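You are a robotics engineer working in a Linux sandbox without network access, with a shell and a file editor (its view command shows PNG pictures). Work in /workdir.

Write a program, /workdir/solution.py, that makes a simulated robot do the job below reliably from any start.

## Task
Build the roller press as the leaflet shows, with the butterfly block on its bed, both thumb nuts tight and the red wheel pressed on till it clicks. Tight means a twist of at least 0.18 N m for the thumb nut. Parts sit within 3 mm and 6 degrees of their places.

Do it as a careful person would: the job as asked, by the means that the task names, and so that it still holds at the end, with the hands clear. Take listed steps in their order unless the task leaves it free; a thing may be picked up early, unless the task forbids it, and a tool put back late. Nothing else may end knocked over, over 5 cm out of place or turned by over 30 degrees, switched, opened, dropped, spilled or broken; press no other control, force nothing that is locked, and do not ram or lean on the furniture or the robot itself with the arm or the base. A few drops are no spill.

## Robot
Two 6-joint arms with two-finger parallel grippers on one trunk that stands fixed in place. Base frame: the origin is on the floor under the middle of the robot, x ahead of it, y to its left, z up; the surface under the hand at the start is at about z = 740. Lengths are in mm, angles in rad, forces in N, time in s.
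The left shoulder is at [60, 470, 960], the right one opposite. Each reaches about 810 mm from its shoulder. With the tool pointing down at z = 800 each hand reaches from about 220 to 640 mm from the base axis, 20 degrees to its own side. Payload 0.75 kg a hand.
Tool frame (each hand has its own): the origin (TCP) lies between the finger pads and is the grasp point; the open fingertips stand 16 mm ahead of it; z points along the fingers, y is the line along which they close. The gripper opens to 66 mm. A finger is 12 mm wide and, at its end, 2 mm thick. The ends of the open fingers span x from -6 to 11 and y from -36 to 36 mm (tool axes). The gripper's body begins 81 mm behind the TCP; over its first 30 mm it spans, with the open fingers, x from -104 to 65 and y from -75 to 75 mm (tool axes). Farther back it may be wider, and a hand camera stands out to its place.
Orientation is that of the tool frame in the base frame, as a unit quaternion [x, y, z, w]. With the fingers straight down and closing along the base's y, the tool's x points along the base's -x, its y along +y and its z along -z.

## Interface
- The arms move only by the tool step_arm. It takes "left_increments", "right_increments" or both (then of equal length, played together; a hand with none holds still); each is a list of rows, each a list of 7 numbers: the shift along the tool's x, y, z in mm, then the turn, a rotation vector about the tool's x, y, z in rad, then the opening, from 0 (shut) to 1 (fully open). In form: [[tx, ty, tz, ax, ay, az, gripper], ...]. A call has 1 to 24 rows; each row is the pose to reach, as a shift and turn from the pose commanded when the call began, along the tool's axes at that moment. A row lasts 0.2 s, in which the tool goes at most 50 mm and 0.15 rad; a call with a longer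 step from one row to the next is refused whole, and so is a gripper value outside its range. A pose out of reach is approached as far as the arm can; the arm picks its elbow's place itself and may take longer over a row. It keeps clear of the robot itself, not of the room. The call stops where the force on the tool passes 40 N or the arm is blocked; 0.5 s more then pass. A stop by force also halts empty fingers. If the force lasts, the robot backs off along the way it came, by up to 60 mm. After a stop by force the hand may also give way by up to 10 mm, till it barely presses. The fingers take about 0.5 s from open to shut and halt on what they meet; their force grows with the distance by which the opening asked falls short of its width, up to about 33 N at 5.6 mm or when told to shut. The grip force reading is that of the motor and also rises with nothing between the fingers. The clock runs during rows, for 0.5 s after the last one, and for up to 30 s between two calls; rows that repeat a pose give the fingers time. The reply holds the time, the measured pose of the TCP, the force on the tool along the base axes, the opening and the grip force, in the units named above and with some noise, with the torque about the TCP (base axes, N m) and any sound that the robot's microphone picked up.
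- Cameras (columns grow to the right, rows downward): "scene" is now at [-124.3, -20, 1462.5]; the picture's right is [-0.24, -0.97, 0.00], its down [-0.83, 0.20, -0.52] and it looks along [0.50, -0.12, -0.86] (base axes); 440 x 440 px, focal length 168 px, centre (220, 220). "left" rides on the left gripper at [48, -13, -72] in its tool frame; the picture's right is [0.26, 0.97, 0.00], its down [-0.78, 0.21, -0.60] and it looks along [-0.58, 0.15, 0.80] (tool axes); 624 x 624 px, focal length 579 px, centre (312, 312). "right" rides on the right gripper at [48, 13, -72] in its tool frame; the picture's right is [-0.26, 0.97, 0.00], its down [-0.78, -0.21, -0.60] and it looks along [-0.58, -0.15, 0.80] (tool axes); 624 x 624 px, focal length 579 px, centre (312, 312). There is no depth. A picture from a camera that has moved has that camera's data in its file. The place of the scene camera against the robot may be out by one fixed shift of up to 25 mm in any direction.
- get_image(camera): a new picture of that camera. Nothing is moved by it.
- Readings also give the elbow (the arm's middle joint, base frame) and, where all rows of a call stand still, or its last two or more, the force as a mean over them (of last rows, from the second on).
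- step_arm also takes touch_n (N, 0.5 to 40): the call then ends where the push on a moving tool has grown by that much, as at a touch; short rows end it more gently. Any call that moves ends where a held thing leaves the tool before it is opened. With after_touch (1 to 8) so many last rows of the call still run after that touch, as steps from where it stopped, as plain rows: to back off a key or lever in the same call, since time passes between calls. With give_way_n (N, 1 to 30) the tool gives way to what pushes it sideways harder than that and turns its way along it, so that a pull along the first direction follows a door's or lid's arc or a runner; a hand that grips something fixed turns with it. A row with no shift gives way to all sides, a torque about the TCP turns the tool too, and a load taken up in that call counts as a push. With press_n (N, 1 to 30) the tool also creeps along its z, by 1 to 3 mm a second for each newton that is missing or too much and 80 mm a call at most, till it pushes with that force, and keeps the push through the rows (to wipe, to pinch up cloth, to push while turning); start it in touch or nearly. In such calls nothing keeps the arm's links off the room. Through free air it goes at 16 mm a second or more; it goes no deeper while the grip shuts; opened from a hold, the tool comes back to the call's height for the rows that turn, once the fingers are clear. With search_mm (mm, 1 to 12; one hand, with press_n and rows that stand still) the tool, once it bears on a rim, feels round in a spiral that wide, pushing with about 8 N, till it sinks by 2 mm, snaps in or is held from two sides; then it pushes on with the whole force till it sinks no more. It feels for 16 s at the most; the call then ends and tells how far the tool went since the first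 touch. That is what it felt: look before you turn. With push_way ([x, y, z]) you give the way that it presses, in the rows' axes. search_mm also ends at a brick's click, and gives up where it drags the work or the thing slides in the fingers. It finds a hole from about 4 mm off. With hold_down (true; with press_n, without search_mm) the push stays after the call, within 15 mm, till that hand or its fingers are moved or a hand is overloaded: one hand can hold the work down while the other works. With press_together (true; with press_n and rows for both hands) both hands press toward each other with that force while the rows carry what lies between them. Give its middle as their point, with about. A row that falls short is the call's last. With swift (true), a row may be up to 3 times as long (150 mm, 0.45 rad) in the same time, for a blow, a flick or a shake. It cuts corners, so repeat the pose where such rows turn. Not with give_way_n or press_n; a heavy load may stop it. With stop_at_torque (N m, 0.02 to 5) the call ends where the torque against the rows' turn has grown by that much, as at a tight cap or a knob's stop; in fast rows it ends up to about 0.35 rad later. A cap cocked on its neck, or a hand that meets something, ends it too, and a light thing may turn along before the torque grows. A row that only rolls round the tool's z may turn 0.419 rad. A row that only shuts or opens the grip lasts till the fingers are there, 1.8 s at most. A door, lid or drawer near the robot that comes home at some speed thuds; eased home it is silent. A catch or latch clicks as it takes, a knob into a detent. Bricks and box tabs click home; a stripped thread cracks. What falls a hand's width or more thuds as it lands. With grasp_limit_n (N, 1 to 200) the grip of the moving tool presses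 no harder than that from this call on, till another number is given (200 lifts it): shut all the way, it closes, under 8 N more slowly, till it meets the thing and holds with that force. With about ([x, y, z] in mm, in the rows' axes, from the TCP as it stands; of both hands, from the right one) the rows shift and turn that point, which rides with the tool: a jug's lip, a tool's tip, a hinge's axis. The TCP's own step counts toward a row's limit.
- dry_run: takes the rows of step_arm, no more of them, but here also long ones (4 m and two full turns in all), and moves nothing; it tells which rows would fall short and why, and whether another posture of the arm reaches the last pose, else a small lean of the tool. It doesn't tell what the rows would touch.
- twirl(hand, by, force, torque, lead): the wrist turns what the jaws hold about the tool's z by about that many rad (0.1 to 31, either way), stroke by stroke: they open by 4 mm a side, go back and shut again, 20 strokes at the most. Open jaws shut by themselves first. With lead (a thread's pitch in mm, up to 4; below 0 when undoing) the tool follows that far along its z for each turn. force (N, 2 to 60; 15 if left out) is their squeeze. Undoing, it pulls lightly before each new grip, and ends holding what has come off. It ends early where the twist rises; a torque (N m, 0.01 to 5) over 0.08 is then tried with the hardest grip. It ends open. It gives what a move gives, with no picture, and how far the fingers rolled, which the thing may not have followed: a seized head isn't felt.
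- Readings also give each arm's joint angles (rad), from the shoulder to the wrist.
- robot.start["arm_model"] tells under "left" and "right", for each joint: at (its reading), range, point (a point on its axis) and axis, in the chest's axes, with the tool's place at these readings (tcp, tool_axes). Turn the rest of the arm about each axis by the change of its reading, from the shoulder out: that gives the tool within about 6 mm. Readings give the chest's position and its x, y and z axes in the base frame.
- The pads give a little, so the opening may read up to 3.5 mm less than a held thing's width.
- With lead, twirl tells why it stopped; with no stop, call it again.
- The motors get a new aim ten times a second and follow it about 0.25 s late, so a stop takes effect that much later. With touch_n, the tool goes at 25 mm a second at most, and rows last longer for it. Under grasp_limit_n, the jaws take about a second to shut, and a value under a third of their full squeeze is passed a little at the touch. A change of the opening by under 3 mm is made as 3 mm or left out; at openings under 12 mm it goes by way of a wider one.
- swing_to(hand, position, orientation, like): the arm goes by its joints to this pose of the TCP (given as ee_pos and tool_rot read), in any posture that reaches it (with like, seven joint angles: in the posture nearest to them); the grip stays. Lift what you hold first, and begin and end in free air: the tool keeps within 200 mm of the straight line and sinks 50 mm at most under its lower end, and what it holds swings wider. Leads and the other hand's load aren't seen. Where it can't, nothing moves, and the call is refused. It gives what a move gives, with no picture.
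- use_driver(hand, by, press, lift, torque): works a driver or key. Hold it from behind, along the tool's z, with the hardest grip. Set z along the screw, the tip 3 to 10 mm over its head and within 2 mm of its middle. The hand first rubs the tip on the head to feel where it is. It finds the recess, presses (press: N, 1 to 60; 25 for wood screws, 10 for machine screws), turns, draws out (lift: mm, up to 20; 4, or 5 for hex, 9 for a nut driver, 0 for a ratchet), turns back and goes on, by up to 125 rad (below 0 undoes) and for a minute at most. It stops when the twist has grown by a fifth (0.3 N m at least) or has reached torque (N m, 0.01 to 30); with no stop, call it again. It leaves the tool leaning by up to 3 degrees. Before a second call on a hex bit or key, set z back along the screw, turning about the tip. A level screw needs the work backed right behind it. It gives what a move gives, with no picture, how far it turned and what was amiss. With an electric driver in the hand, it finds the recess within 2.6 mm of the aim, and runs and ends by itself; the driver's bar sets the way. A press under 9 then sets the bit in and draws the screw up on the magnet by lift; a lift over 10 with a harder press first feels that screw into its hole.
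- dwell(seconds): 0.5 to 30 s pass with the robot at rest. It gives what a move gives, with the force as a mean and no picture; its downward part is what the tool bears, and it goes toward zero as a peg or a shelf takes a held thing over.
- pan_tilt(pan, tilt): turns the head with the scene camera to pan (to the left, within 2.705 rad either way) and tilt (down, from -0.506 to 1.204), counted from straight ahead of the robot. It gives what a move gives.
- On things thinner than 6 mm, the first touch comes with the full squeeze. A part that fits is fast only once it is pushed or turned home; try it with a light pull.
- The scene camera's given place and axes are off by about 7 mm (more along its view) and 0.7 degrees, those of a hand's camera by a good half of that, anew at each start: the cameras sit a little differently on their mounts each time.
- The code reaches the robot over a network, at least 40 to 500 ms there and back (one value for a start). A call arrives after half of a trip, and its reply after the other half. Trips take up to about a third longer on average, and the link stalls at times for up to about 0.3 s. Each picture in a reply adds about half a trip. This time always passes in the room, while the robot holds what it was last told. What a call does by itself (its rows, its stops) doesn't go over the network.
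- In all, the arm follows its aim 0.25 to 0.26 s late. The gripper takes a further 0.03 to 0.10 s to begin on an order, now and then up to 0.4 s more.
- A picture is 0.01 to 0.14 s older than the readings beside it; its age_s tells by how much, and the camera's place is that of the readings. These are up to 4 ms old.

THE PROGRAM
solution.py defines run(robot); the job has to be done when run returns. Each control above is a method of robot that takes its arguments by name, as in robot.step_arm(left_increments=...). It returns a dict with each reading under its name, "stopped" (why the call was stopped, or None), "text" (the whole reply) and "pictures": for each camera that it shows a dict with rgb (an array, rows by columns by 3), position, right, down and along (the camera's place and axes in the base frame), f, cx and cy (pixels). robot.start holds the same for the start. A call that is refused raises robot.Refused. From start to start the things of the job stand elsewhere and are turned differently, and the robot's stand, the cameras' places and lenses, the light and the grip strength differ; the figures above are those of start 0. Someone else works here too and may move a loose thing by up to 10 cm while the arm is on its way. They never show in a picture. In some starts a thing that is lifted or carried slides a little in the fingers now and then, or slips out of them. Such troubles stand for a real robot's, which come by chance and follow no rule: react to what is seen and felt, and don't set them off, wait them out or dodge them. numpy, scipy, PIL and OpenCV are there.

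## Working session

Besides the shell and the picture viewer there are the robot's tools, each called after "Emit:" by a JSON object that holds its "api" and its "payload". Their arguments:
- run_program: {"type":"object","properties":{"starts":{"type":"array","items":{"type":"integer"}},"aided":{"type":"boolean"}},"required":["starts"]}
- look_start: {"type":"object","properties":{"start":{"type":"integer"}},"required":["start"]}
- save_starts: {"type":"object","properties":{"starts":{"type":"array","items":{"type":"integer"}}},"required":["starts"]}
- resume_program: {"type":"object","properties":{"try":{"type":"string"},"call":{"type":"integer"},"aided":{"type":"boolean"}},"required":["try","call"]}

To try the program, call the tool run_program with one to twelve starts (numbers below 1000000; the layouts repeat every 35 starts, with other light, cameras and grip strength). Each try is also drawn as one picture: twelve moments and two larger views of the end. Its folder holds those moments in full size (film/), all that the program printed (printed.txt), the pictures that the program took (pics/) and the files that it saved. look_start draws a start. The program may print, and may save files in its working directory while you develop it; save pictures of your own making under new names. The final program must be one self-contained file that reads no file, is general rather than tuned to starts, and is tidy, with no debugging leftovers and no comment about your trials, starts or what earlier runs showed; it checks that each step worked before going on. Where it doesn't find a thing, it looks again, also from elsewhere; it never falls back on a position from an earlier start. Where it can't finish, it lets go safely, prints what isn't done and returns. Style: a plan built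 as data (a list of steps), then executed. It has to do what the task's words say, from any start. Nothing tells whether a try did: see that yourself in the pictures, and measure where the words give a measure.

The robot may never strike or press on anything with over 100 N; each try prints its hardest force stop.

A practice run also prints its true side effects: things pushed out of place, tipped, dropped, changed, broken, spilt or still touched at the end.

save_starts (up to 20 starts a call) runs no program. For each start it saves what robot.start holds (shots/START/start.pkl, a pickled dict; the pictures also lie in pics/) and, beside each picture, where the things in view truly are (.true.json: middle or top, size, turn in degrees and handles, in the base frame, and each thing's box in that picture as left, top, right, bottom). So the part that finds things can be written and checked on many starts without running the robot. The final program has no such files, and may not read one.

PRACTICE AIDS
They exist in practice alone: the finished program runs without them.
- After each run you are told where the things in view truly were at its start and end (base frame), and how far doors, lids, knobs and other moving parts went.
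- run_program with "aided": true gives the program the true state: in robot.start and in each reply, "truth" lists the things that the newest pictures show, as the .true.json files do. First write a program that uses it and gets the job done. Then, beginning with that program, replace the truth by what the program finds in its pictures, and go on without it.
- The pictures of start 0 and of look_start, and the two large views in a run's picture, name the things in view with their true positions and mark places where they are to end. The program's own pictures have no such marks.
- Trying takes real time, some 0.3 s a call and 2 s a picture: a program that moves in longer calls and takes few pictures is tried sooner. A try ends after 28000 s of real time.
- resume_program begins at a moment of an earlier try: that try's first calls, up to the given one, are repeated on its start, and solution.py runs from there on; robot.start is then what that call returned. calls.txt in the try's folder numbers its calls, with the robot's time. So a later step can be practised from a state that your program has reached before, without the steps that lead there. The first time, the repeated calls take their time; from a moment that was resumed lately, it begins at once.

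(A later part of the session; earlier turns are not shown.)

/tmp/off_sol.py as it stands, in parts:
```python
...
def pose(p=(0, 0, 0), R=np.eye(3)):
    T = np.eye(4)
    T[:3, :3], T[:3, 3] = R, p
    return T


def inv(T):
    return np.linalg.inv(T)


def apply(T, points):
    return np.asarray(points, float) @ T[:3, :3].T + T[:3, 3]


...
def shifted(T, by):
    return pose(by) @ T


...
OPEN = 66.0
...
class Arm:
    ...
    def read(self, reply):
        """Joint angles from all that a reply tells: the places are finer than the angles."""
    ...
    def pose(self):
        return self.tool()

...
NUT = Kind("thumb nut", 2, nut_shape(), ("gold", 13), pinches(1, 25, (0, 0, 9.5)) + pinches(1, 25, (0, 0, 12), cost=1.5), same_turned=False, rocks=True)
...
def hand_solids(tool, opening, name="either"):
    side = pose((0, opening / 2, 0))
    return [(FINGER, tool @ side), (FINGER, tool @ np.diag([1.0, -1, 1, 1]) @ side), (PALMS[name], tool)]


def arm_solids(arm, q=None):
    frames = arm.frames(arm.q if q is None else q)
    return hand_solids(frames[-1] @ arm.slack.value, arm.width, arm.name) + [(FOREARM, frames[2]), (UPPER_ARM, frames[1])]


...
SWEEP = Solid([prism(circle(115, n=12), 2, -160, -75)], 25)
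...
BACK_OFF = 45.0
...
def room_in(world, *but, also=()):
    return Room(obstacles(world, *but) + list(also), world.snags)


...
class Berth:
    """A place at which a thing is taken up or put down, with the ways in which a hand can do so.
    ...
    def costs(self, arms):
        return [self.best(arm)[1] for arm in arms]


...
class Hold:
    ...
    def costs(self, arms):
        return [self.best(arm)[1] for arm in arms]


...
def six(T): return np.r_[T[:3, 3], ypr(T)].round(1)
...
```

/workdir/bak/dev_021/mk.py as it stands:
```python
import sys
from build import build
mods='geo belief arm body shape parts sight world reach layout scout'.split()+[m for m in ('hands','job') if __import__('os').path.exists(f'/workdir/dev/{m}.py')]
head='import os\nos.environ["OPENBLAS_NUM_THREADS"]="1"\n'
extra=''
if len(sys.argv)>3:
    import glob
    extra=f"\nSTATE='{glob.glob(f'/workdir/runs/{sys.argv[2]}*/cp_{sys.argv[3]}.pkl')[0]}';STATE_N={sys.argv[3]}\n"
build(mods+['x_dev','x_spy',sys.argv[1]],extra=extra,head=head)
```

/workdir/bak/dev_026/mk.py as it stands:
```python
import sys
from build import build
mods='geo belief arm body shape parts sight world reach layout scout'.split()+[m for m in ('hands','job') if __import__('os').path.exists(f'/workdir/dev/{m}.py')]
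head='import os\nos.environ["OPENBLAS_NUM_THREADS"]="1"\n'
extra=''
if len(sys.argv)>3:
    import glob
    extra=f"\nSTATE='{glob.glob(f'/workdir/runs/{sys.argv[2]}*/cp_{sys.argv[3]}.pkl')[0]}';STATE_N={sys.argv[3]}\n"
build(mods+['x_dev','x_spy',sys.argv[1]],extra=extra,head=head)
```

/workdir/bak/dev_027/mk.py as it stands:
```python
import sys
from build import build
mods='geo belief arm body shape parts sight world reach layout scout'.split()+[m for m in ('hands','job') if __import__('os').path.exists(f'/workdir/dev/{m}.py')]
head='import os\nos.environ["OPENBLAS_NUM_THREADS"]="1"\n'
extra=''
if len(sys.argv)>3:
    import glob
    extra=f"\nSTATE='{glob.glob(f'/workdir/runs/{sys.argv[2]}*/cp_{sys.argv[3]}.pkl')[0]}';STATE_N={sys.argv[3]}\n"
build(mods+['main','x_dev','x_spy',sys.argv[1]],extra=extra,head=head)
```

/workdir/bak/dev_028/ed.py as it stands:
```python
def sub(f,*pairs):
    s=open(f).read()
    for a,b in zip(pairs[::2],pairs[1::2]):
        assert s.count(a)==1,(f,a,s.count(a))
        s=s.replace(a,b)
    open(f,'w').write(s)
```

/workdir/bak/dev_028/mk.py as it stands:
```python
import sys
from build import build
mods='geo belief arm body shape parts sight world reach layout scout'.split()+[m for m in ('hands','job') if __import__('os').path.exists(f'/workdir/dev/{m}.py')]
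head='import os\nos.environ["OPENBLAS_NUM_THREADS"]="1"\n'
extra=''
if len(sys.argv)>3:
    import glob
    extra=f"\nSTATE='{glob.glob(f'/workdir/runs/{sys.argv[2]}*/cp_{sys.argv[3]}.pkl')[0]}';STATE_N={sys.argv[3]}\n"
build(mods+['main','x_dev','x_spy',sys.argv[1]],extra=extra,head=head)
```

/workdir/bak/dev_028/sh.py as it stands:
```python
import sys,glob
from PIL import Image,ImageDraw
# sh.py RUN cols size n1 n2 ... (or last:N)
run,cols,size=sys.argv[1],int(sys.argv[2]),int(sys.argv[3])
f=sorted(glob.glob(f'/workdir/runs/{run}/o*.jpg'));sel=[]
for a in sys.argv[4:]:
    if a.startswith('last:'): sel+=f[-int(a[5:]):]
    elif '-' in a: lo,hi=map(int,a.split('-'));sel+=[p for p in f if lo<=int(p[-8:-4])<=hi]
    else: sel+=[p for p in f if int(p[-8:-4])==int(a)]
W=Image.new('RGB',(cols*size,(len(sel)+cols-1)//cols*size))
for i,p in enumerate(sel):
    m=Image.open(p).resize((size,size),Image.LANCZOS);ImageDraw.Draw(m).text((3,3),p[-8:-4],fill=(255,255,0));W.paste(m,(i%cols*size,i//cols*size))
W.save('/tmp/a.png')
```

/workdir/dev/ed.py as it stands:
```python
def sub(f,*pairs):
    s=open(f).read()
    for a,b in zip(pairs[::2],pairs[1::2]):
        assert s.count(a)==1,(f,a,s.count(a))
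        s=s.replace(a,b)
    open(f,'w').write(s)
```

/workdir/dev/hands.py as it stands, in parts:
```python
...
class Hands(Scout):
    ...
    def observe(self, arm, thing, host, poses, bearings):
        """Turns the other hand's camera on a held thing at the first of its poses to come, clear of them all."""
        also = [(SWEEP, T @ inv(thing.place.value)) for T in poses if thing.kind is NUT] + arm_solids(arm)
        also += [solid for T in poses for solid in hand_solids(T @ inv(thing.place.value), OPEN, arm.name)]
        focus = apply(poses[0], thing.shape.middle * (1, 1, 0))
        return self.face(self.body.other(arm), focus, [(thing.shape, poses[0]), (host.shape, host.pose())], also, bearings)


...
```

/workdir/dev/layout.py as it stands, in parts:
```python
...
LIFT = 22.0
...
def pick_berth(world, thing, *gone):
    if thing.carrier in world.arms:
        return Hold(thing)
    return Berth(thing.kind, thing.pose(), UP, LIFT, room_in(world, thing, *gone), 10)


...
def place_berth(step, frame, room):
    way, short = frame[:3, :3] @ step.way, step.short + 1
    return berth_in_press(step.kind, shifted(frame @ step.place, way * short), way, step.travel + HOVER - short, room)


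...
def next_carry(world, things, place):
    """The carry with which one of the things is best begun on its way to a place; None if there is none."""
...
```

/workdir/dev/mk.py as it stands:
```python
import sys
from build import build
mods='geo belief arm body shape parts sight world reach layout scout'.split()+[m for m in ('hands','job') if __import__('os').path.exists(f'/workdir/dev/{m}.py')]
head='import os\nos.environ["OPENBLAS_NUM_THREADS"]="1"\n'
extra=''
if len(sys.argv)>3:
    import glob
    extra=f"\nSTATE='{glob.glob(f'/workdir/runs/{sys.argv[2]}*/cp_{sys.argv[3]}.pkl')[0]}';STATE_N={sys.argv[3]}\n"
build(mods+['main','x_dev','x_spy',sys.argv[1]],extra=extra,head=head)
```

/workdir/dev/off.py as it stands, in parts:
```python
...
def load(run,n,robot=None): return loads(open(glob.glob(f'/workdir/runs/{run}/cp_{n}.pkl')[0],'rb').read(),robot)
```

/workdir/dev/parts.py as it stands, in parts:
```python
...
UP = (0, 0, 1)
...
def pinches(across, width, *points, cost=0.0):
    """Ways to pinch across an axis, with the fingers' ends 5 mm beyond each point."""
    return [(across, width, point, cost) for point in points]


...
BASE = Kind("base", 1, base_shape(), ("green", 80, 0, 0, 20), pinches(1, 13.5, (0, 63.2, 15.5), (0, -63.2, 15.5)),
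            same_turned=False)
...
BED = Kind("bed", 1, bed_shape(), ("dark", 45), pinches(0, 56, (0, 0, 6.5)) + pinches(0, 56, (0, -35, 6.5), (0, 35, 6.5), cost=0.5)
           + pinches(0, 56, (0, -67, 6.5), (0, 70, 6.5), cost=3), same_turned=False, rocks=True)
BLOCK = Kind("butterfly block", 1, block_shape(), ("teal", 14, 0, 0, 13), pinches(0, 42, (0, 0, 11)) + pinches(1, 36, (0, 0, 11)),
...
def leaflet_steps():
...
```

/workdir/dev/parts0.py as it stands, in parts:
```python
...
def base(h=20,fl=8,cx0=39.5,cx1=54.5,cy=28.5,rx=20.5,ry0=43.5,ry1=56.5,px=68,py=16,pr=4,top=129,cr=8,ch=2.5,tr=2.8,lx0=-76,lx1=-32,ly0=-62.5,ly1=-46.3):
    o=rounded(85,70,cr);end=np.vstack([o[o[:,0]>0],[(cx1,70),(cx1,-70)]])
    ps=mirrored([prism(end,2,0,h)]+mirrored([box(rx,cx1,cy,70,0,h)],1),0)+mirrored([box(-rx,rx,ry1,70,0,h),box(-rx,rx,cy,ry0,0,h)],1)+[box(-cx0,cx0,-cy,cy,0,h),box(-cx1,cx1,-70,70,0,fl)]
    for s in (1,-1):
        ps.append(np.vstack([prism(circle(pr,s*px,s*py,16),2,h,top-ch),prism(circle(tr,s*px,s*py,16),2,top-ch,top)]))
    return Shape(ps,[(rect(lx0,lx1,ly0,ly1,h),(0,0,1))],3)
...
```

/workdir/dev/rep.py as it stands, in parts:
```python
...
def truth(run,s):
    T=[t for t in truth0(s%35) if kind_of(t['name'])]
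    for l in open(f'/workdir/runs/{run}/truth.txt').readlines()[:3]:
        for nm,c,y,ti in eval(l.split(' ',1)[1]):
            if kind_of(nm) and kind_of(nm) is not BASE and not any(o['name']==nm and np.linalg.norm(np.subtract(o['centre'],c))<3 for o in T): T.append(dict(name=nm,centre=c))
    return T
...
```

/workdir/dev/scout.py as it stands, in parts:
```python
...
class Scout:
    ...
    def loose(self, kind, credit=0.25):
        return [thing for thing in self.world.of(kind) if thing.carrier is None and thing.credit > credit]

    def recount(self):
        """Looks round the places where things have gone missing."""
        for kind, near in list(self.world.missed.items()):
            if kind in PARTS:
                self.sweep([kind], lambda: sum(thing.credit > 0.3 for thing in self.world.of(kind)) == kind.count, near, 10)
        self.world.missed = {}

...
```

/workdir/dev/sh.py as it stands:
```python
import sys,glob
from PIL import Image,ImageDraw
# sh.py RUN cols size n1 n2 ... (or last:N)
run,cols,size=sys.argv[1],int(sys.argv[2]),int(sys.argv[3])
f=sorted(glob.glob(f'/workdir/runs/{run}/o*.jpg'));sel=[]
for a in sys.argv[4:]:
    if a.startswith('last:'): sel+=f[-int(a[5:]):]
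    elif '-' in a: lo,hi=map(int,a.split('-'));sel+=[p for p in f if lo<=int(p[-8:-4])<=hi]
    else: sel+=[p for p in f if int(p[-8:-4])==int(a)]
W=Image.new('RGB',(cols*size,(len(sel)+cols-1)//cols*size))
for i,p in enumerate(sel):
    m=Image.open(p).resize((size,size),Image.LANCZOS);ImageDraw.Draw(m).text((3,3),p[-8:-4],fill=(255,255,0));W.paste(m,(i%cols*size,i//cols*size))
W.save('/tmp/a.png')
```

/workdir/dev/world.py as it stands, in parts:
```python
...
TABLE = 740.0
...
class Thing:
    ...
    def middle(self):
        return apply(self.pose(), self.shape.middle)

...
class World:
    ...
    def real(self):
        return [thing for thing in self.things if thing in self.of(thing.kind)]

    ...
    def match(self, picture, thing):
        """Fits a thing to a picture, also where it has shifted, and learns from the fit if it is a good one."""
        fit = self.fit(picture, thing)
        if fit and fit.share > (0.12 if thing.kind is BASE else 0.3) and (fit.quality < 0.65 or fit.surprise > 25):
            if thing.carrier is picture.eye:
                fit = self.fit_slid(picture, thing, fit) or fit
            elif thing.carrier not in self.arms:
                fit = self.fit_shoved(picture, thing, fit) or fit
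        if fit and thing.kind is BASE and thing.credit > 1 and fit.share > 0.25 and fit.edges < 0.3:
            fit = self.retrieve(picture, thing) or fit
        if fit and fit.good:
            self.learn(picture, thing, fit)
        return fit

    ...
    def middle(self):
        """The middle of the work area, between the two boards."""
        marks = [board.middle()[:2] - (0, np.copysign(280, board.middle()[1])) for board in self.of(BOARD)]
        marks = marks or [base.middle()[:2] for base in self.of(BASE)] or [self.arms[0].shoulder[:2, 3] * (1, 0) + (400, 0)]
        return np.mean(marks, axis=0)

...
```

```bash
cd /workdir/dev && cat > /tmp/e.py <<'EOF'
from ed import sub
sub('hands.py','''        also = [(SWEEP, T @ inv(thing.place.value)) for T in poses if thing.kind is NUT] + arm_solids(arm)
        also += [solid for T in poses for solid in hand_solids(T @ inv(thing.place.value), OPEN, arm.name)]
''','''        tools = [T @ inv(thing.place.value) for T in poses]
        also = [(SWEEP, tool) for tool in tools if thing.kind is NUT] + arm_solids(arm)
        also += [solid for tool in (*tools, tools[-1] @ pose((0, 0, -BACK_OFF))) for solid in hand_solids(tool, OPEN, arm.name)]
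''')
EOF
python3 - < /tmp/e.py; python3 sh.py 028_start26 3 520 448 451 456 460 ; grep -n -i "bed" ../runs/028_start26/log.txt | head -5 | cut -c1-150; python3 - <<'EOF'
import ast
for l in open('/workdir/runs/028_start26/truth.txt'):
    n,T=l.split(' ',1)
    b=[t for t in ast.literal_eval(T) if 'bed' in t[0] and 'rest' not in t[0]]
    if b: print(n,b)
EOF
```

```text
1:[52 126] FORGET bed 421.7 -246.5 769.5
2:[76 183] FORGET bed rest 493.5 114.1 751.4
189:[369 656] STEP 5 bed rest
190:[369 656] take left bed rest lean 4 w 12 476.5 109.7 746.2 -2.9 2.5 88.7
191:[372 663]   exam bed rest e57 p100 s94 u3 475.1 115.0 743.2 -0.3 -1.9 90.3
93 [('press bed', [423.0, -254.0, 753.0], 88.0, 14)]
119 [('press bed', [423.0, -254.0, 753.0], 88.0, 14)]
122 [('press bed', [423.0, -254.0, 753.0], 88.0, 14)]
128 [('press bed', [423.0, -254.0, 753.0], 88.0, 14)]
144 [('press bed', [423.0, -254.0, 753.0], 88.0, 14)]
147 [('press bed', [423.0, -254.0, 753.0], 88.0, 14)]
152 [('press bed', [423.0, -254.0, 753.0], 88.0, 14)]
157 [('press bed', [423.0, -254.0, 753.0], 88.0, 14)]
162 [('press bed', [423.0, -254.0, 753.0], 88.0, 14)]
165 [('press bed', [423.0, -254.0, 753.0], 88.0, 14)]
166 [('press bed', [423.0, -254.0, 753.0], 88.0, 14)]
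168 [('press bed', [423.0, -254.0, 753.0], 88.0, 14)]
169 [('press bed', [423.0, -254.0, 753.0], 88.0, 14)]
171 [('press bed', [423.0, -254.0, 753.0], 88.0, 14)]
172 [('press bed', [423.0, -254.0, 753.0], 88.0, 14)]
174 [('press bed', [423.0, -254.0, 753.0], 88.0, 14)]
175 [('press bed', [423.0, -254.0, 753.0], 88.0, 14)]
180 [('press bed', [423.0, -254.0, 753.0], 88.0, 14)]
181 [('press bed', [423.0, -254.0, 753.0], 88.0, 14)]
187 [('press bed', [423.0, -254.0, 753.0], 88.0, 14)]
193 [('press bed', [423.0, -254.0, 753.0], 88.0, 14)]
200 [('press bed', [423.0, -254.0, 753.0], 88.0, 14)]
203 [('press bed', [423.0, -254.0, 753.0], 88.0, 14)]
204 [('press bed', [423.0, -254.0, 753.0], 88.0, 14)]
206 [('press bed', [423.0, -254.0, 753.0], 88.0, 14)]
207 [('press bed', [423.0, -254.0, 753.0], 88.0, 14)]
209 [('press bed', [423.0, -254.0, 753.0], 88.0, 14)]
210 [('press bed', [423.0, -254.0, 753.0], 88.0, 14)]
212 [('press bed', [423.0, -254.0, 753.0], 88.0, 14)]
213 [('press bed', [423.0, -254.0, 753.0], 88.0, 14)]
215 [('press bed', [423.0, -254.0, 753.0], 88.0, 14)]
216 [('press bed', [423.0, -254.0, 753.0], 88.0, 14)]
221 [('press bed', [423.0, -254.0, 753.0], 88.0, 14)]
222 [('press bed', [423.0, -254.0, 753.0], 88.0, 14)]
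228 [('press bed', [423.0, -254.0, 753.0], 88.0, 14)]
233 [('press bed', [423.0, -254.0, 753.0], 88.0, 14)]
237 [('press bed', [423.0, -254.0, 753.0], 88.0, 14)]
241 [('press bed', [423.0, -254.0, 753.0], 88.0, 14)]
242 [('press bed', [423.0, -254.0, 753.0], 88.0, 14)]
244 [('press bed', [423.0, -254.0, 753.0], 88.0, 14)]
245 [('press bed', [423.0, -254.0, 753.0], 88.0, 14)]
247 [('press bed', [423.0, -254.0, 753.0], 88.0, 14)]
248 [('press bed', [423.0, -254.0, 753.0], 88.0, 14)]
250 [('press bed', [423.0, -254.0, 753.0], 88.0, 14)]
251 [('press bed', [423.0, -254.0, 753.0], 88.0, 14)]
253 [('press bed', [423.0, -254.0, 753.0], 88.0, 14)]
254 [('press bed', [423.0, -254.0, 753.0], 88.0, 14)]
259 [('press bed', [423.0, -254.0, 753.0], 88.0, 14)]
260 [('press bed', [423.0, -254.0, 753.0], 88.0, 14)]
266 [('press bed', [423.0, -254.0, 753.0], 88.0, 14)]
271 [('press bed', [423.0, -254.0, 753.0], 88.0, 14)]
276 [('press bed', [423.0, -254.0, 753.0], 88.0, 14)]
280 [('press bed', [423.0, -254.0, 753.0], 88.0, 14)]
281 [('press bed', [423.0, -254.0, 753.0], 88.0, 14)]
283 [('press bed', [423.0, -254.0, 753.0], 88.0, 14)]
284 [('press bed', [423.0, -254.0, 753.0], 88.0, 14)]
286 [('press bed', [423.0, -254.0, 753.0], 88.0, 14)]
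287 [('press bed', [423.0, -254.0, 753.0], 88.0, 14)]
289 [('press bed', [423.0, -254.0, 753.0], 88.0, 14)]
290 [('press bed', [423.0, -254.0, 753.0], 88.0, 14)]
292 [('press bed', [423.0, -254.0, 753.0], 88.0, 14)]
293 [('press bed', [423.0, -254.0, 753.0], 88.0, 14)]
296 [('press bed', [423.0, -254.0, 753.0], 88.0, 14)]
297 [('press bed', [423.0, -254.0, 753.0], 88.0, 14)]
299 [('press bed', [423.0, -254.0, 753.0], 88.0, 14)]
300 [('press bed', [423.0, -254.0, 753.0], 88.0, 14)]
302 [('press bed', [423.0, -254.0, 753.0], 88.0, 14)]
303 [('press bed', [423.0, -254.0, 753.0], 88.0, 14)]
305 [('press bed', [423.0, -254.0, 753.0], 88.0, 14)]
306 [('press bed', [423.0, -254.0, 753.0], 88.0, 14)]
308 [('press bed', [423.0, -254.0, 753.0], 88.0, 14)]
309 [('press bed', [423.0, -254.0, 753.0], 88.0, 14)]
314 [('press bed', [423.0, -254.0, 753.0], 88.0, 14)]
315 [('press bed', [423.0, -254.0, 753.0], 88.0, 14)]
320 [('press bed', [423.0, -254.0, 753.0], 88.0, 14)]
325 [('press bed', [423.0, -254.0, 753.0], 88.0, 14)]
332 [('press bed', [423.0, -254.0, 753.0], 88.0, 14)]
336 [('press bed', [423.0, -254.0, 753.0], 88.0, 14)]
337 [('press bed', [423.0, -254.0, 753.0], 88.0, 14)]
339 [('press bed', [423.0, -254.0, 753.0], 88.0, 14)]
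340 [('press bed', [423.0, -254.0, 753.0], 88.0, 14)]
342 [('press bed', [423.0, -254.0, 753.0], 88.0, 14)]
343 [('press bed', [423.0, -254.0, 753.0], 88.0, 14)]
345 [('press bed', [423.0, -254.0, 753.0], 88.0, 14)]
346 [('press bed', [423.0, -254.0, 753.0], 88.0, 14)]
348 [('press bed', [423.0, -254.0, 753.0], 88.0, 14)]
349 [('press bed', [423.0, -254.0, 753.0], 88.0, 14)]
352 [('press bed', [423.0, -254.0, 753.0], 88.0, 14)]
353 [('press bed', [423.0, -254.0, 753.0], 88.0, 14)]
355 [('press bed', [423.0, -254.0, 753.0], 88.0, 14)]
356 [('press bed', [423.0, -254.0, 753.0], 88.0, 14)]
359 [('press bed', [423.0, -254.0, 753.0], 88.0, 14)]
360 [('press bed', [423.0, -254.0, 753.0], 88.0, 14)]
362 [('press bed', [423.0, -254.0, 753.0], 88.0, 14)]
363 [('press bed', [423.0, -254.0, 753.0], 88.0, 14)]
368 [('press bed', [423.0, -254.0, 753.0], 88.0, 14)]
369 [('press bed', [423.0, -254.0, 753.0], 88.0, 14)]
374 [('press bed', [423.0, -254.0, 753.0], 88.0, 14)]
380 [('press bed', [423.0, -254.0, 753.0], 88.0, 14)]
386 [('press bed', [423.0, -254.0, 753.0], 88.0, 14)]
389 [('press bed', [423.0, -254.0, 753.0], 88.0, 14)]
390 [('press bed', [423.0, -254.0, 753.0], 88.0, 14)]
392 [('press bed', [423.0, -254.0, 753.0], 88.0, 14)]
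393 [('press bed', [423.0, -254.0, 753.0], 88.0, 14)]
395 [('press bed', [423.0, -254.0, 753.0], 88.0, 14)]
396 [('press bed', [423.0, -254.0, 753.0], 88.0, 14)]
398 [('press bed', [423.0, -254.0, 753.0], 88.0, 14)]
399 [('press bed', [423.0, -254.0, 753.0], 88.0, 14)]
401 [('press bed', [423.0, -254.0, 753.0], 88.0, 14)]
402 [('press bed', [423.0, -254.0, 753.0], 88.0, 14)]
407 [('press bed', [423.0, -254.0, 753.0], 88.0, 14)]
408 [('press bed', [423.0, -254.0, 753.0], 88.0, 14)]
414 [('press bed', [423.0, -254.0, 753.0], 88.0, 14)]
419 [('press bed', [423.0, -254.0, 753.0], 88.0, 14)]
422 [('press bed', [423.0, -254.0, 753.0], 88.0, 14)]
425 [('press bed', [423.0, -254.0, 753.0], 88.0, 14)]
426 [('press bed', [423.0, -254.0, 753.0], 88.0, 14)]
428 [('press bed', [423.0, -254.0, 753.0], 88.0, 14)]
429 [('press bed', [423.0, -254.0, 753.0], 88.0, 14)]
431 [('press bed', [423.0, -254.0, 753.0], 88.0, 14)]
432 [('press bed', [423.0, -254.0, 753.0], 88.0, 14)]
434 [('press bed', [423.0, -254.0, 753.0], 88.0, 14)]
435 [('press bed', [423.0, -254.0, 753.0], 88.0, 14)]
437 [('press bed', [423.0, -254.0, 753.0], 88.0, 14)]
438 [('press bed', [423.0, -254.0, 753.0], 88.0, 14)]
443 [('press bed', [423.0, -254.0, 753.0], 88.0, 14)]
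444 [('press bed', [423.0, -254.0, 753.0], 88.0, 14)]
```

View /tmp/a.png

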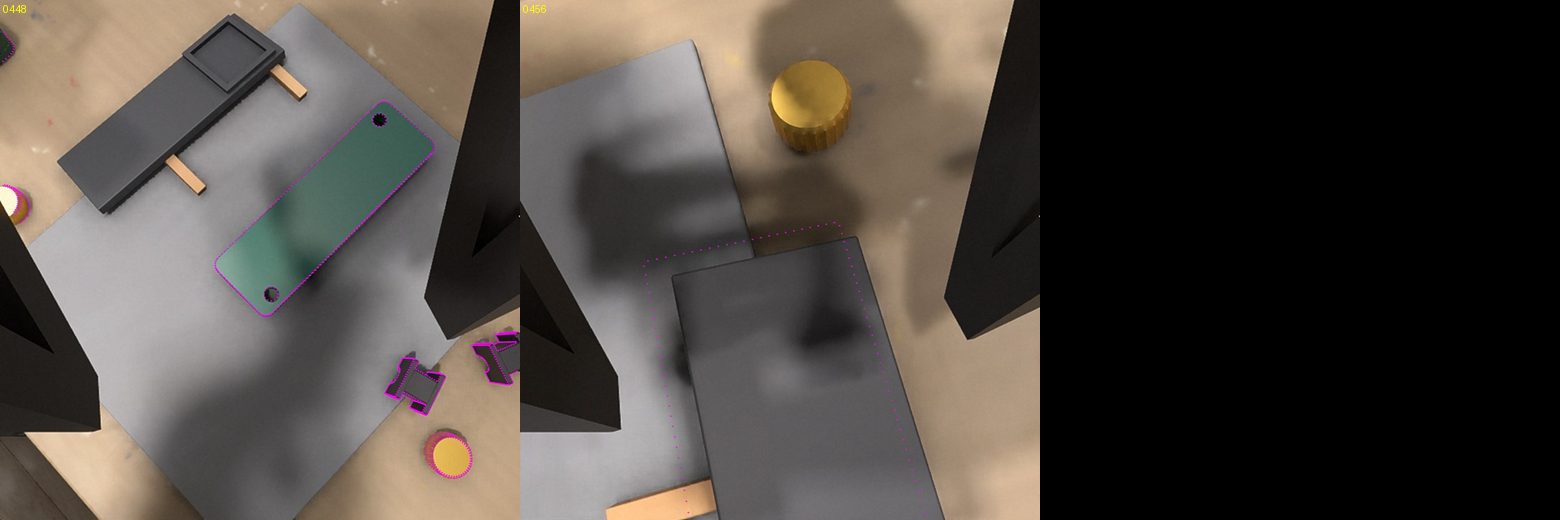

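```bash
cd /workdir/dev && cat > /tmp/e.py <<'EOF'
from ed import sub
sub('parts.py','''(0, 70, 6.5), cost=3), same_turned''','''(0, 70, 6.5), cost=3) + pinches(0, 56, (0, 0, 9), (0, -35, 9), cost=4), same_turned''')
sub('layout.py','''    return Berth(thing.kind, thing.pose(), UP, LIFT, room_in(world, thing, *gone), 10)''',
'''    sunk = max(TABLE - apply(thing.pose(), thing.shape.corners)[:, 2].min(), 0)
    return Berth(thing.kind, shifted(thing.pose(), (0, 0, sunk)), UP, LIFT, room_in(world, thing, *gone), 10)''')
sub('world.py','fit.share > (0.12 if thing.kind is BASE else 0.3)','fit.share > (0.12 if thing.shape.radius > 70 else 0.3)')
sub('scout.py','sum(thing.credit > 0.3 for thing','sum(thing.credit > 0.5 for thing')
EOF
python3 - < /tmp/e.py; cat > /tmp/t.py <<'EOF'
exec(open('rp.py').read())
for run,n,i in (('028_start26',444,7),('028_start2',977,14)):
    S=load(run,n); st=leaflet_steps()[i]
    th=S.loose(st.kind)[0]; print(th.kind.name,six(th.pose()),th.credit,apply(th.pose(),th.shape.corners)[:,2].min())
    pk=pick_berth(S.world,th); print(np.array(pk.costs(S.body.arms)))
    pl=place_berth(st,S.base.pose(),room_in(S.world,th)); print(np.array(pl.costs(S.body.arms)))
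    c=next_carry(S.world,[th],pl); print(c and (c.cost,c.arm.name,c.place.T is pl.T))
    print([(t.kind.name,six(t.pose())) for t in S.world.real() if t is not th and np.linalg.norm(t.middle()-th.middle())<90])
EOF
python3 - < /tmp/t.py
```

```text
bed [ 426.9 -252.8  746.6   -0.6   13.9   88.3] 1 739.012317357344
[[ inf  inf  inf  inf  inf  inf  inf  inf  inf  inf  inf  inf  inf  inf  inf  inf  inf  inf  inf  inf  inf  inf  inf  inf  inf  inf  inf  inf  inf  inf  inf  inf  inf  inf  inf  inf  inf  inf  inf
   inf  inf  inf  inf  inf  inf  inf  inf  inf  inf  inf  inf  inf  inf  inf  inf  inf  inf  inf  inf  inf  inf  inf  inf  inf  inf  inf  inf  inf  inf  inf  inf  inf  inf  inf  inf  inf  inf  inf
   inf  inf  inf  inf  inf  inf  inf  inf  inf  inf  inf  inf  inf  inf  inf  inf  inf  inf  inf  inf  inf  inf  inf  inf  inf  inf  inf  inf  inf  inf  inf  inf  inf  inf  inf  inf  inf  inf  inf
   inf  inf  inf  inf  inf  inf  inf  inf  inf  inf  inf  inf  inf  inf  inf  inf  inf  inf  inf  inf  inf  inf  inf  inf  inf  inf  inf  inf  inf  inf  inf  inf  inf  inf  inf  inf  inf  inf  inf
   inf  inf  inf  inf  inf  inf  inf  inf  inf  inf  inf  inf  inf  inf  inf  inf  inf  inf  inf  inf  inf  inf  inf  inf  inf  inf  inf  inf  inf]
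 [ inf  inf  inf  inf  inf  inf  inf  inf  inf  inf  inf  inf  inf  inf  inf  inf  inf  inf  inf  inf  inf  inf  inf  inf  inf  inf  inf  inf  inf  inf  inf  inf 4.16 2.88 2.87  inf  inf  inf 2.87
  2.83  inf  inf  inf  inf  inf  inf  inf  inf 2.85 2.84 5.22  inf  inf  inf  inf  inf  inf  inf  inf  inf  inf  inf  inf  inf  inf  inf  inf  inf  inf  inf  inf  inf  inf  inf  inf  inf  inf  inf
   inf  inf  inf  inf  inf  inf  inf  inf 3.18 2.52 2.62 2.59 2.56 2.52 2.48 2.55 2.57 2.59 2.61 2.62 2.51 3.94  inf  inf  inf  inf  inf  inf  inf  inf  inf  inf  inf  inf  inf  inf  inf  inf  inf
   inf  inf  inf  inf  inf  inf  inf  inf  inf  inf  inf  inf  inf  inf 2.81 1.01 1.01 1.   1.06 1.05 1.02 1.   0.98 2.3   inf  inf  inf  inf 1.02 1.03 1.05 1.06 1.07 0.99 0.99 1.02  inf  inf  inf
   inf  inf  inf  inf  inf 2.05 0.79 0.78 0.84 0.82 0.8  0.78 0.76  inf  inf  inf 0.78 0.8  0.81 0.82 0.83 0.84 0.77 0.77 3.14  inf  inf  inf  inf]]
[[ inf  inf  inf  inf  inf  inf  inf  inf  inf  inf  inf  inf  inf  inf  inf  inf  inf  inf  inf  inf  inf  inf  inf  inf  inf  inf  inf  inf  inf  inf  inf  inf  inf  inf  inf  inf  inf  inf  inf
   inf  inf  inf  inf  inf  inf  inf  inf  inf  inf  inf  inf  inf  inf  inf  inf  inf  inf  inf  inf  inf  inf 1.7  2.27  inf  inf  inf  inf  inf  inf  inf  inf  inf  inf  inf  inf  inf  inf  inf
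   inf  inf  inf  inf  inf  inf  inf  inf  inf  inf  inf 2.82  inf  inf  inf  inf  inf 1.16 3.55  inf  inf  inf  inf  inf  inf  inf  inf  inf  inf 0.84 0.06 0.   0.   1.14  inf  inf  inf  inf  inf
   inf  inf  inf  inf  inf 0.   0.   0.05 0.34  inf  inf  inf  inf  inf  inf  inf  inf  inf  inf  inf  inf  inf  inf  inf  inf  inf  inf  inf  inf  inf  inf  inf  inf  inf  inf  inf  inf  inf  inf
   inf  inf  inf  inf  inf  inf  inf  inf  inf  inf  inf  inf  inf  inf  inf  inf  inf  inf  inf  inf  inf  inf  inf  inf  inf  inf  inf  inf  inf]
 [ inf  inf  inf  inf  inf  inf  inf  inf  inf  inf  inf  inf  inf  inf  inf  inf  inf  inf  inf  inf  inf  inf  inf  inf  inf  inf  inf  inf  inf  inf  inf  inf 3.11  inf  inf  inf  inf  inf  inf
   inf  inf  inf  inf  inf  inf  inf  inf  inf  inf 1.88 4.11  inf  inf  inf  inf  inf  inf  inf  inf  inf  inf 1.7  2.27  inf  inf  inf  inf  inf  inf  inf  inf  inf  inf  inf  inf  inf  inf  inf
   inf  inf  inf  inf  inf  inf  inf  inf 1.   0.4  0.63 0.96  inf  inf  inf  inf  inf 0.69 0.45 0.3  0.14 1.95  inf  inf  inf  inf  inf  inf  inf 0.3  0.01 0.   0.   1.14  inf  inf  inf  inf  inf
   inf  inf  inf  inf  inf 0.   0.   0.05 0.22  inf  inf  inf  inf  inf  inf  inf  inf  inf  inf  inf  inf  inf  inf  inf  inf  inf  inf  inf  inf  inf  inf  inf  inf  inf  inf  inf  inf  inf  inf
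   inf  inf  inf  inf  inf 3.14  inf  inf  inf  inf  inf  inf  inf  inf  inf  inf  inf  inf  inf  inf  inf  inf  inf 1.9  3.39  inf  inf  inf  inf]]
(np.float64(5.554978023533277), 'right', True)
[]
thumb nut [ 339.6 -195.7  745.    12.7  -11.2 -150.5] 1 741.5509502655472
[[ inf  inf  inf  inf  inf  inf  inf  inf  inf  inf  inf  inf  inf  inf  inf  inf  inf  inf  inf  inf]
 [0.   0.09  inf 0.12 0.22 0.23 0.09  inf 0.12 0.22 0.3  0.    inf 0.08 0.   0.   0.    inf 0.08 0.  ]]
[[ inf  inf  inf  inf  inf  inf  inf  inf  inf  inf  inf  inf  inf  inf  inf  inf  inf  inf  inf  inf]
 [ inf  inf 0.23  inf  inf  inf  inf 0.23  inf  inf  inf  inf 0.1   inf  inf  inf  inf 0.1   inf  inf]]
(np.float64(0.6974387830798767), 'right', False)
[]
```

```bash
cd /workdir/dev && python3 mk.py x_try && python3 -m pyflakes ../solution.py 2>/dev/null | head; cp -r /workdir/dev /workdir/bak/dev_029
```

```text
(no output)
```

Emit:
{"api": "run_program", "payload": {"starts": [7,11,26,30], "aided": true}}

```text
start 7: the program ran to its end; ended at 2251 s after 1237 calls; force stops 0; side effects: none; picture: runs/029_start7/film.png
truly, at the start (base frame, mm): press base middle [503.0, -46.0, 805.0], turned -166.0 degrees; slotted cheek middle [545.0, 333.0, 796.0], turned -89.0 degrees; brass bearing middle [323.0, 104.0, 754.0], turned -65.0 degrees; pressure block middle [367.0, -419.0, 759.0], turned -145.0 degrees; bed rest middle [573.0, 173.0, 777.0], turned -89.0 degrees; slotted cheek middle [546.0, 268.0, 796.0], turned -89.0 degrees; brass bearing middle [454.0, 117.0, 756.0], turned -57.0 degrees; pressure block middle [380.0, -190.0, 750.0], turned 121.0 degrees; bed rest middle [518.0, 172.0, 777.0], turned -89.0 degrees; drive roller middle [451.0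, 263.0, 761.0], turned 180.0 degrees; top roller middle [391.0, 280.0, 761.0], turned -179.0 degrees; press bed middle [497.0, -245.0, 759.0], turned -90.0 degrees; butterfly printing block middle [586.0, -436.0, 753.0], turned -61.0 degrees; press bridge middle [497.0, -332.0, 758.0], turned 0.0 degrees; thumb nut middle [496.0, -170.0, 747.0], turned -73.0 degrees; thumb nut middle [445.0, -509.0, 747.0], turned -175.0 degrees
truly, at the end (base frame, mm): press base middle [333.0, -35.0, 805.0], turned -80.0 degrees; slotted cheek middle [324.0, 11.0, 800.0], turned -80.0 degrees; brass bearing middle [324.0, 11.0, 786.0], turned -80.0 degrees; pressure block middle [342.0, -82.0, 835.0], turned -79.0 degrees; bed rest middle [284.0, -44.0, 781.0], turned 100.0 degrees; slotted cheek middle [342.0, -82.0, 800.0], turned -79.0 degrees; brass bearing middle [342.0, -82.0, 786.0], turned 100.0 degrees; pressure block middle [325.0, 11.0, 835.0], turned -80.0 degrees; drive roller middle [336.0, -53.0, 790.0], turned 11.0 degrees; top roller middle [333.0, -36.0, 828.0], turned 11.0 degrees; press bed middle [333.0, -36.0, 811.0], turned -80.0 degrees; butterfly printing block middle [278.0, -47.0, 820.0], turned -80.0 degrees; press bridge middle [333.0, -35.0, 855.0], turned -80.0 degrees; thumb nut middle [305.0, 29.0, 867.0], turned 83.0 degrees; thumb nut middle [361.0, -99.0, 867.0], turned 92.0 degrees; hand wheel middle [350.0, -126.0, 790.0], turned 11.0 degrees
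Trying again: the pressure block is not where it was
Trying again: stopped in row 4 (left hand): the arm was blocked (arm near the other arm); the commanded pose is now the measured one
left: 0

start 11: the program ran to its end; ended at 1954 s after 1172 calls; force stops 0; side effects: none; picture: runs/029_start11/film.png
truly, at the start (base frame, mm): press base middle [465.0, -83.0, 805.0], turned 112.0 degrees; slotted cheek middle [559.0, 322.0, 796.0], turned -95.0 degrees; brass bearing middle [306.0, 353.0, 755.0], turned 133.0 degrees; pressure block middle [371.0, -242.0, 759.0], turned -31.0 degrees; bed rest middle [569.0, 161.0, 777.0], turned -95.0 degrees; slotted cheek middle [553.0, 258.0, 796.0], turned -95.0 degrees; brass bearing middle [318.0, 217.0, 756.0], turned -49.0 degrees; pressure block middle [440.0, -432.0, 759.0], turned 16.0 degrees; bed rest middle [514.0, 166.0, 777.0], turned -95.0 degrees; drive roller middle [458.0, 263.0, 761.0], turned 174.0 degrees; top roller middle [400.0, 287.0, 761.0], turned 175.0 degrees; press bed middle [497.0, -245.0, 759.0], turned -90.0 degrees; butterfly printing block middle [588.0, -395.0, 753.0], turned 7.0 degrees; press bridge middle [497.0, -332.0, 758.0], turned 0.0 degrees; thumb nut middle [370.0, -426.0, 753.0], turned -84.0 degrees; thumb nut middle [386.0, -326.0, 753.0], turned -171.0 degrees
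truly, at the end (base frame, mm): press base middle [358.0, -115.0, 805.0], turned 96.0 degrees; slotted cheek middle [362.0, -161.0, 800.0], turned 96.0 degrees; slotted cheek middle [353.0, -68.0, 800.0], turned 96.0 degrees; press bed middle [358.0, -114.0, 811.0], turned 96.0 degrees; butterfly printing block middle [414.0, -108.0, 820.0], turned 96.0 degrees; press bridge middle [358.0, -115.0, 855.0], turned 95.0 degrees; thumb nut middle [380.0, -181.0, 867.0], turned 97.0 degrees; thumb nut middle [335.0, -49.0, 869.0], turned 97.0 degrees; hand wheel middle [275.0, 58.0, 765.0], turned -84.0 degrees; fittings board middle [452.0, -330.0, 746.0], turned -90.0 degrees; roller board middle [450.0, 245.0, 747.0], turned -96.0 degrees
Trying again: the bearing lies otherwise than it seemed
Trying again: stopped in row 5 (right hand): the held thing left the tool; the commanded pose is now the measured one
Trying again: the top roller does not sit right
Trying again: the thumb nut lies otherwise than it seemed
Trying again: the thumb nut lies otherwise than it seemed
Trying again: the thumb nut lies otherwise than it seemed
Trying again: the base cannot be made out
Trying again: the base has moved
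Trying again: the base cannot be made out
Trying again: the base cannot be made out
Trying again: the base has moved
left: 2 fit the wheel

start 26: the program ran to its end; ended at 2044 s after 1304 calls; force stops 0; side effects: press bridge is still touched; picture: runs/029_start26/film.png
truly, at the start (base frame, mm): press base middle [464.0, -58.0, 805.0], turned 164.0 degrees; slotted cheek middle [502.0, 270.0, 796.0], turned -90.0 degrees; brass bearing middle [276.0, 254.0, 756.0], turned -156.0 degrees; pressure block middle [456.0, -531.0, 753.0], turned -22.0 degrees; bed rest middle [527.0, 110.0, 777.0], turned -90.0 degrees; slotted cheek middle [502.0, 205.0, 796.0], turned -90.0 degrees; brass bearing middle [284.0, 302.0, 756.0], turned -8.0 degrees; pressure block middle [402.0, -500.0, 759.0], turned 105.0 degrees; bed rest middle [472.0, 110.0, 777.0], turned -90.0 degrees; drive roller middle [407.0, 202.0, 761.0], turned 180.0 degrees; top roller middle [347.0, 220.0, 761.0], turned -179.0 degrees; press bed middle [423.0, -254.0, 753.0], turned 88.0 degrees; butterfly printing block middle [550.0, -504.0, 753.0], turned 85.0 degrees; press bridge middle [447.0, -382.0, 758.0], turned 0.0 degrees; hand wheel middle [342.0, 96.0, 771.0], turned 167.0 degrees; fittings board middle [402.0, -380.0, 746.0], turned -90.0 degrees
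truly, at the end (base frame, mm): press base middle [327.0, -85.0, 805.0], turned 90.0 degrees; slotted cheek middle [327.0, -133.0, 800.0], turned 90.0 degrees; brass bearing middle [328.0, -39.0, 786.0], turned 89.0 degrees; pressure block middle [328.0, -38.0, 835.0], turned 89.0 degrees; bed rest middle [277.0, -85.0, 781.0], turned -90.0 degrees; slotted cheek middle [328.0, -38.0, 800.0], turned 89.0 degrees; bed rest middle [377.0, -86.0, 781.0], turned -90.0 degrees; drive roller middle [327.0, -70.0, 790.0], turned 0.0 degrees; top roller middle [328.0, -87.0, 828.0], turned 3.0 degrees; press bed middle [326.0, -86.0, 811.0], turned 90.0 degrees; butterfly printing block middle [383.0, -86.0, 820.0], turned 90.0 degrees; press bridge middle [326.0, -86.0, 855.0], turned 90.0 degrees; thumb nut middle [311.0, -17.0, 868.0], turned -57.0 degrees; hand wheel middle [328.0, 6.0, 790.0], turned 179.0 degrees; roller board middle [404.0, 180.0, 747.0], turned -90.0 degrees; fittings board middle [402.0, -380.0, 746.0], turned -90.0 degrees
Trying again: the bearing lies otherwise than it seemed
Trying again: the bearing lies otherwise than it seemed
Trying again: the arm fell short of its pose
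Trying again: the arm fell short of its pose
Trying again: the arm fell short of its pose
Trying again: the arm fell short of its pose
Trying again: the arm fell short of its pose
Trying again: the arm fell short of its pose
Trying again: the arm fell short of its pose
left: 2 fit the wheel

start 30: the program ran to its end; ended at 1364 s after 766 calls; force stops 0; side effects: press nut2 is still touched; picture: runs/029_start30/film.png
truly, at the start (base frame, mm): press base middle [490.0, -120.0, 805.0], turned 110.0 degrees; slotted cheek middle [545.0, 221.0, 796.0], turned -91.0 degrees; brass bearing middle [317.0, 2.0, 754.0], turned 165.0 degrees; pressure block middle [407.0, -312.0, 759.0], turned -149.0 degrees; bed rest middle [567.0, 61.0, 777.0], turned -91.0 degrees; slotted cheek middle [544.0, 156.0, 796.0], turned -91.0 degrees; brass bearing middle [374.0, 267.0, 754.0], turned -96.0 degrees; pressure block middle [466.0, -569.0, 750.0], turned -96.0 degrees; bed rest middle [512.0, 62.0, 777.0], turned -91.0 degrees; drive roller middle [449.0, 155.0, 761.0], turned 178.0 degrees; top roller middle [389.0, 174.0, 761.0], turned 179.0 degrees; press bed middle [523.0, -336.0, 759.0], turned -91.0 degrees; butterfly printing block middle [553.0, -532.0, 753.0], turned -81.0 degrees; press bridge middle [521.0, -423.0, 758.0], turned -1.0 degrees; thumb nut middle [397.0, -499.0, 753.0], turned 72.0 degrees; thumb nut middle [364.0, -542.0, 753.0], turned 104.0 degrees
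truly, at the end (base frame, mm): press base middle [341.0, -133.0, 805.0], turned 81.0 degrees; slotted cheek middle [334.0, -180.0, 800.0], turned -99.0 degrees; brass bearing middle [348.0, -87.0, 786.0], turned 81.0 degrees; pressure block middle [349.0, -86.0, 835.0], turned 80.0 degrees; bed rest middle [391.0, -141.0, 781.0], turned 81.0 degrees; slotted cheek middle [348.0, -87.0, 800.0], turned -100.0 degrees; bed rest middle [292.0, -125.0, 781.0], turned -99.0 degrees; drive roller middle [343.0, -116.0, 790.0], turned 171.0 degrees; top roller middle [341.0, -133.0, 828.0], turned 170.0 degrees; press bed middle [342.0, -133.0, 811.0], turned 80.0 degrees; butterfly printing block middle [398.0, -142.0, 820.0], turned 80.0 degrees; press bridge middle [341.0, -133.0, 855.0], turned 81.0 degrees; thumb nut middle [397.0, -499.0, 753.0], turned 72.0 degrees; thumb nut middle [336.0, -64.0, 900.0], turned 116.0 degrees; hand wheel middle [382.0, 50.0, 771.0], turned 172.0 degrees; roller board middle [443.0, 133.0, 747.0], turned -91.0 degrees
Trying again: the cheek has slid in the fingers
Trying again: the thumb nut lies otherwise than it seemed
Trying again: the thumb nut has slid in the fingers
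Trying again: no way to grip the thumb nut
Trying again: no way to grip the thumb nut
Trying again: no way to grip the thumb nut
Trying again: no spot for the thumb nut
Trying again: no spot for the thumb nut
left: 5 fit the thumb nut
```

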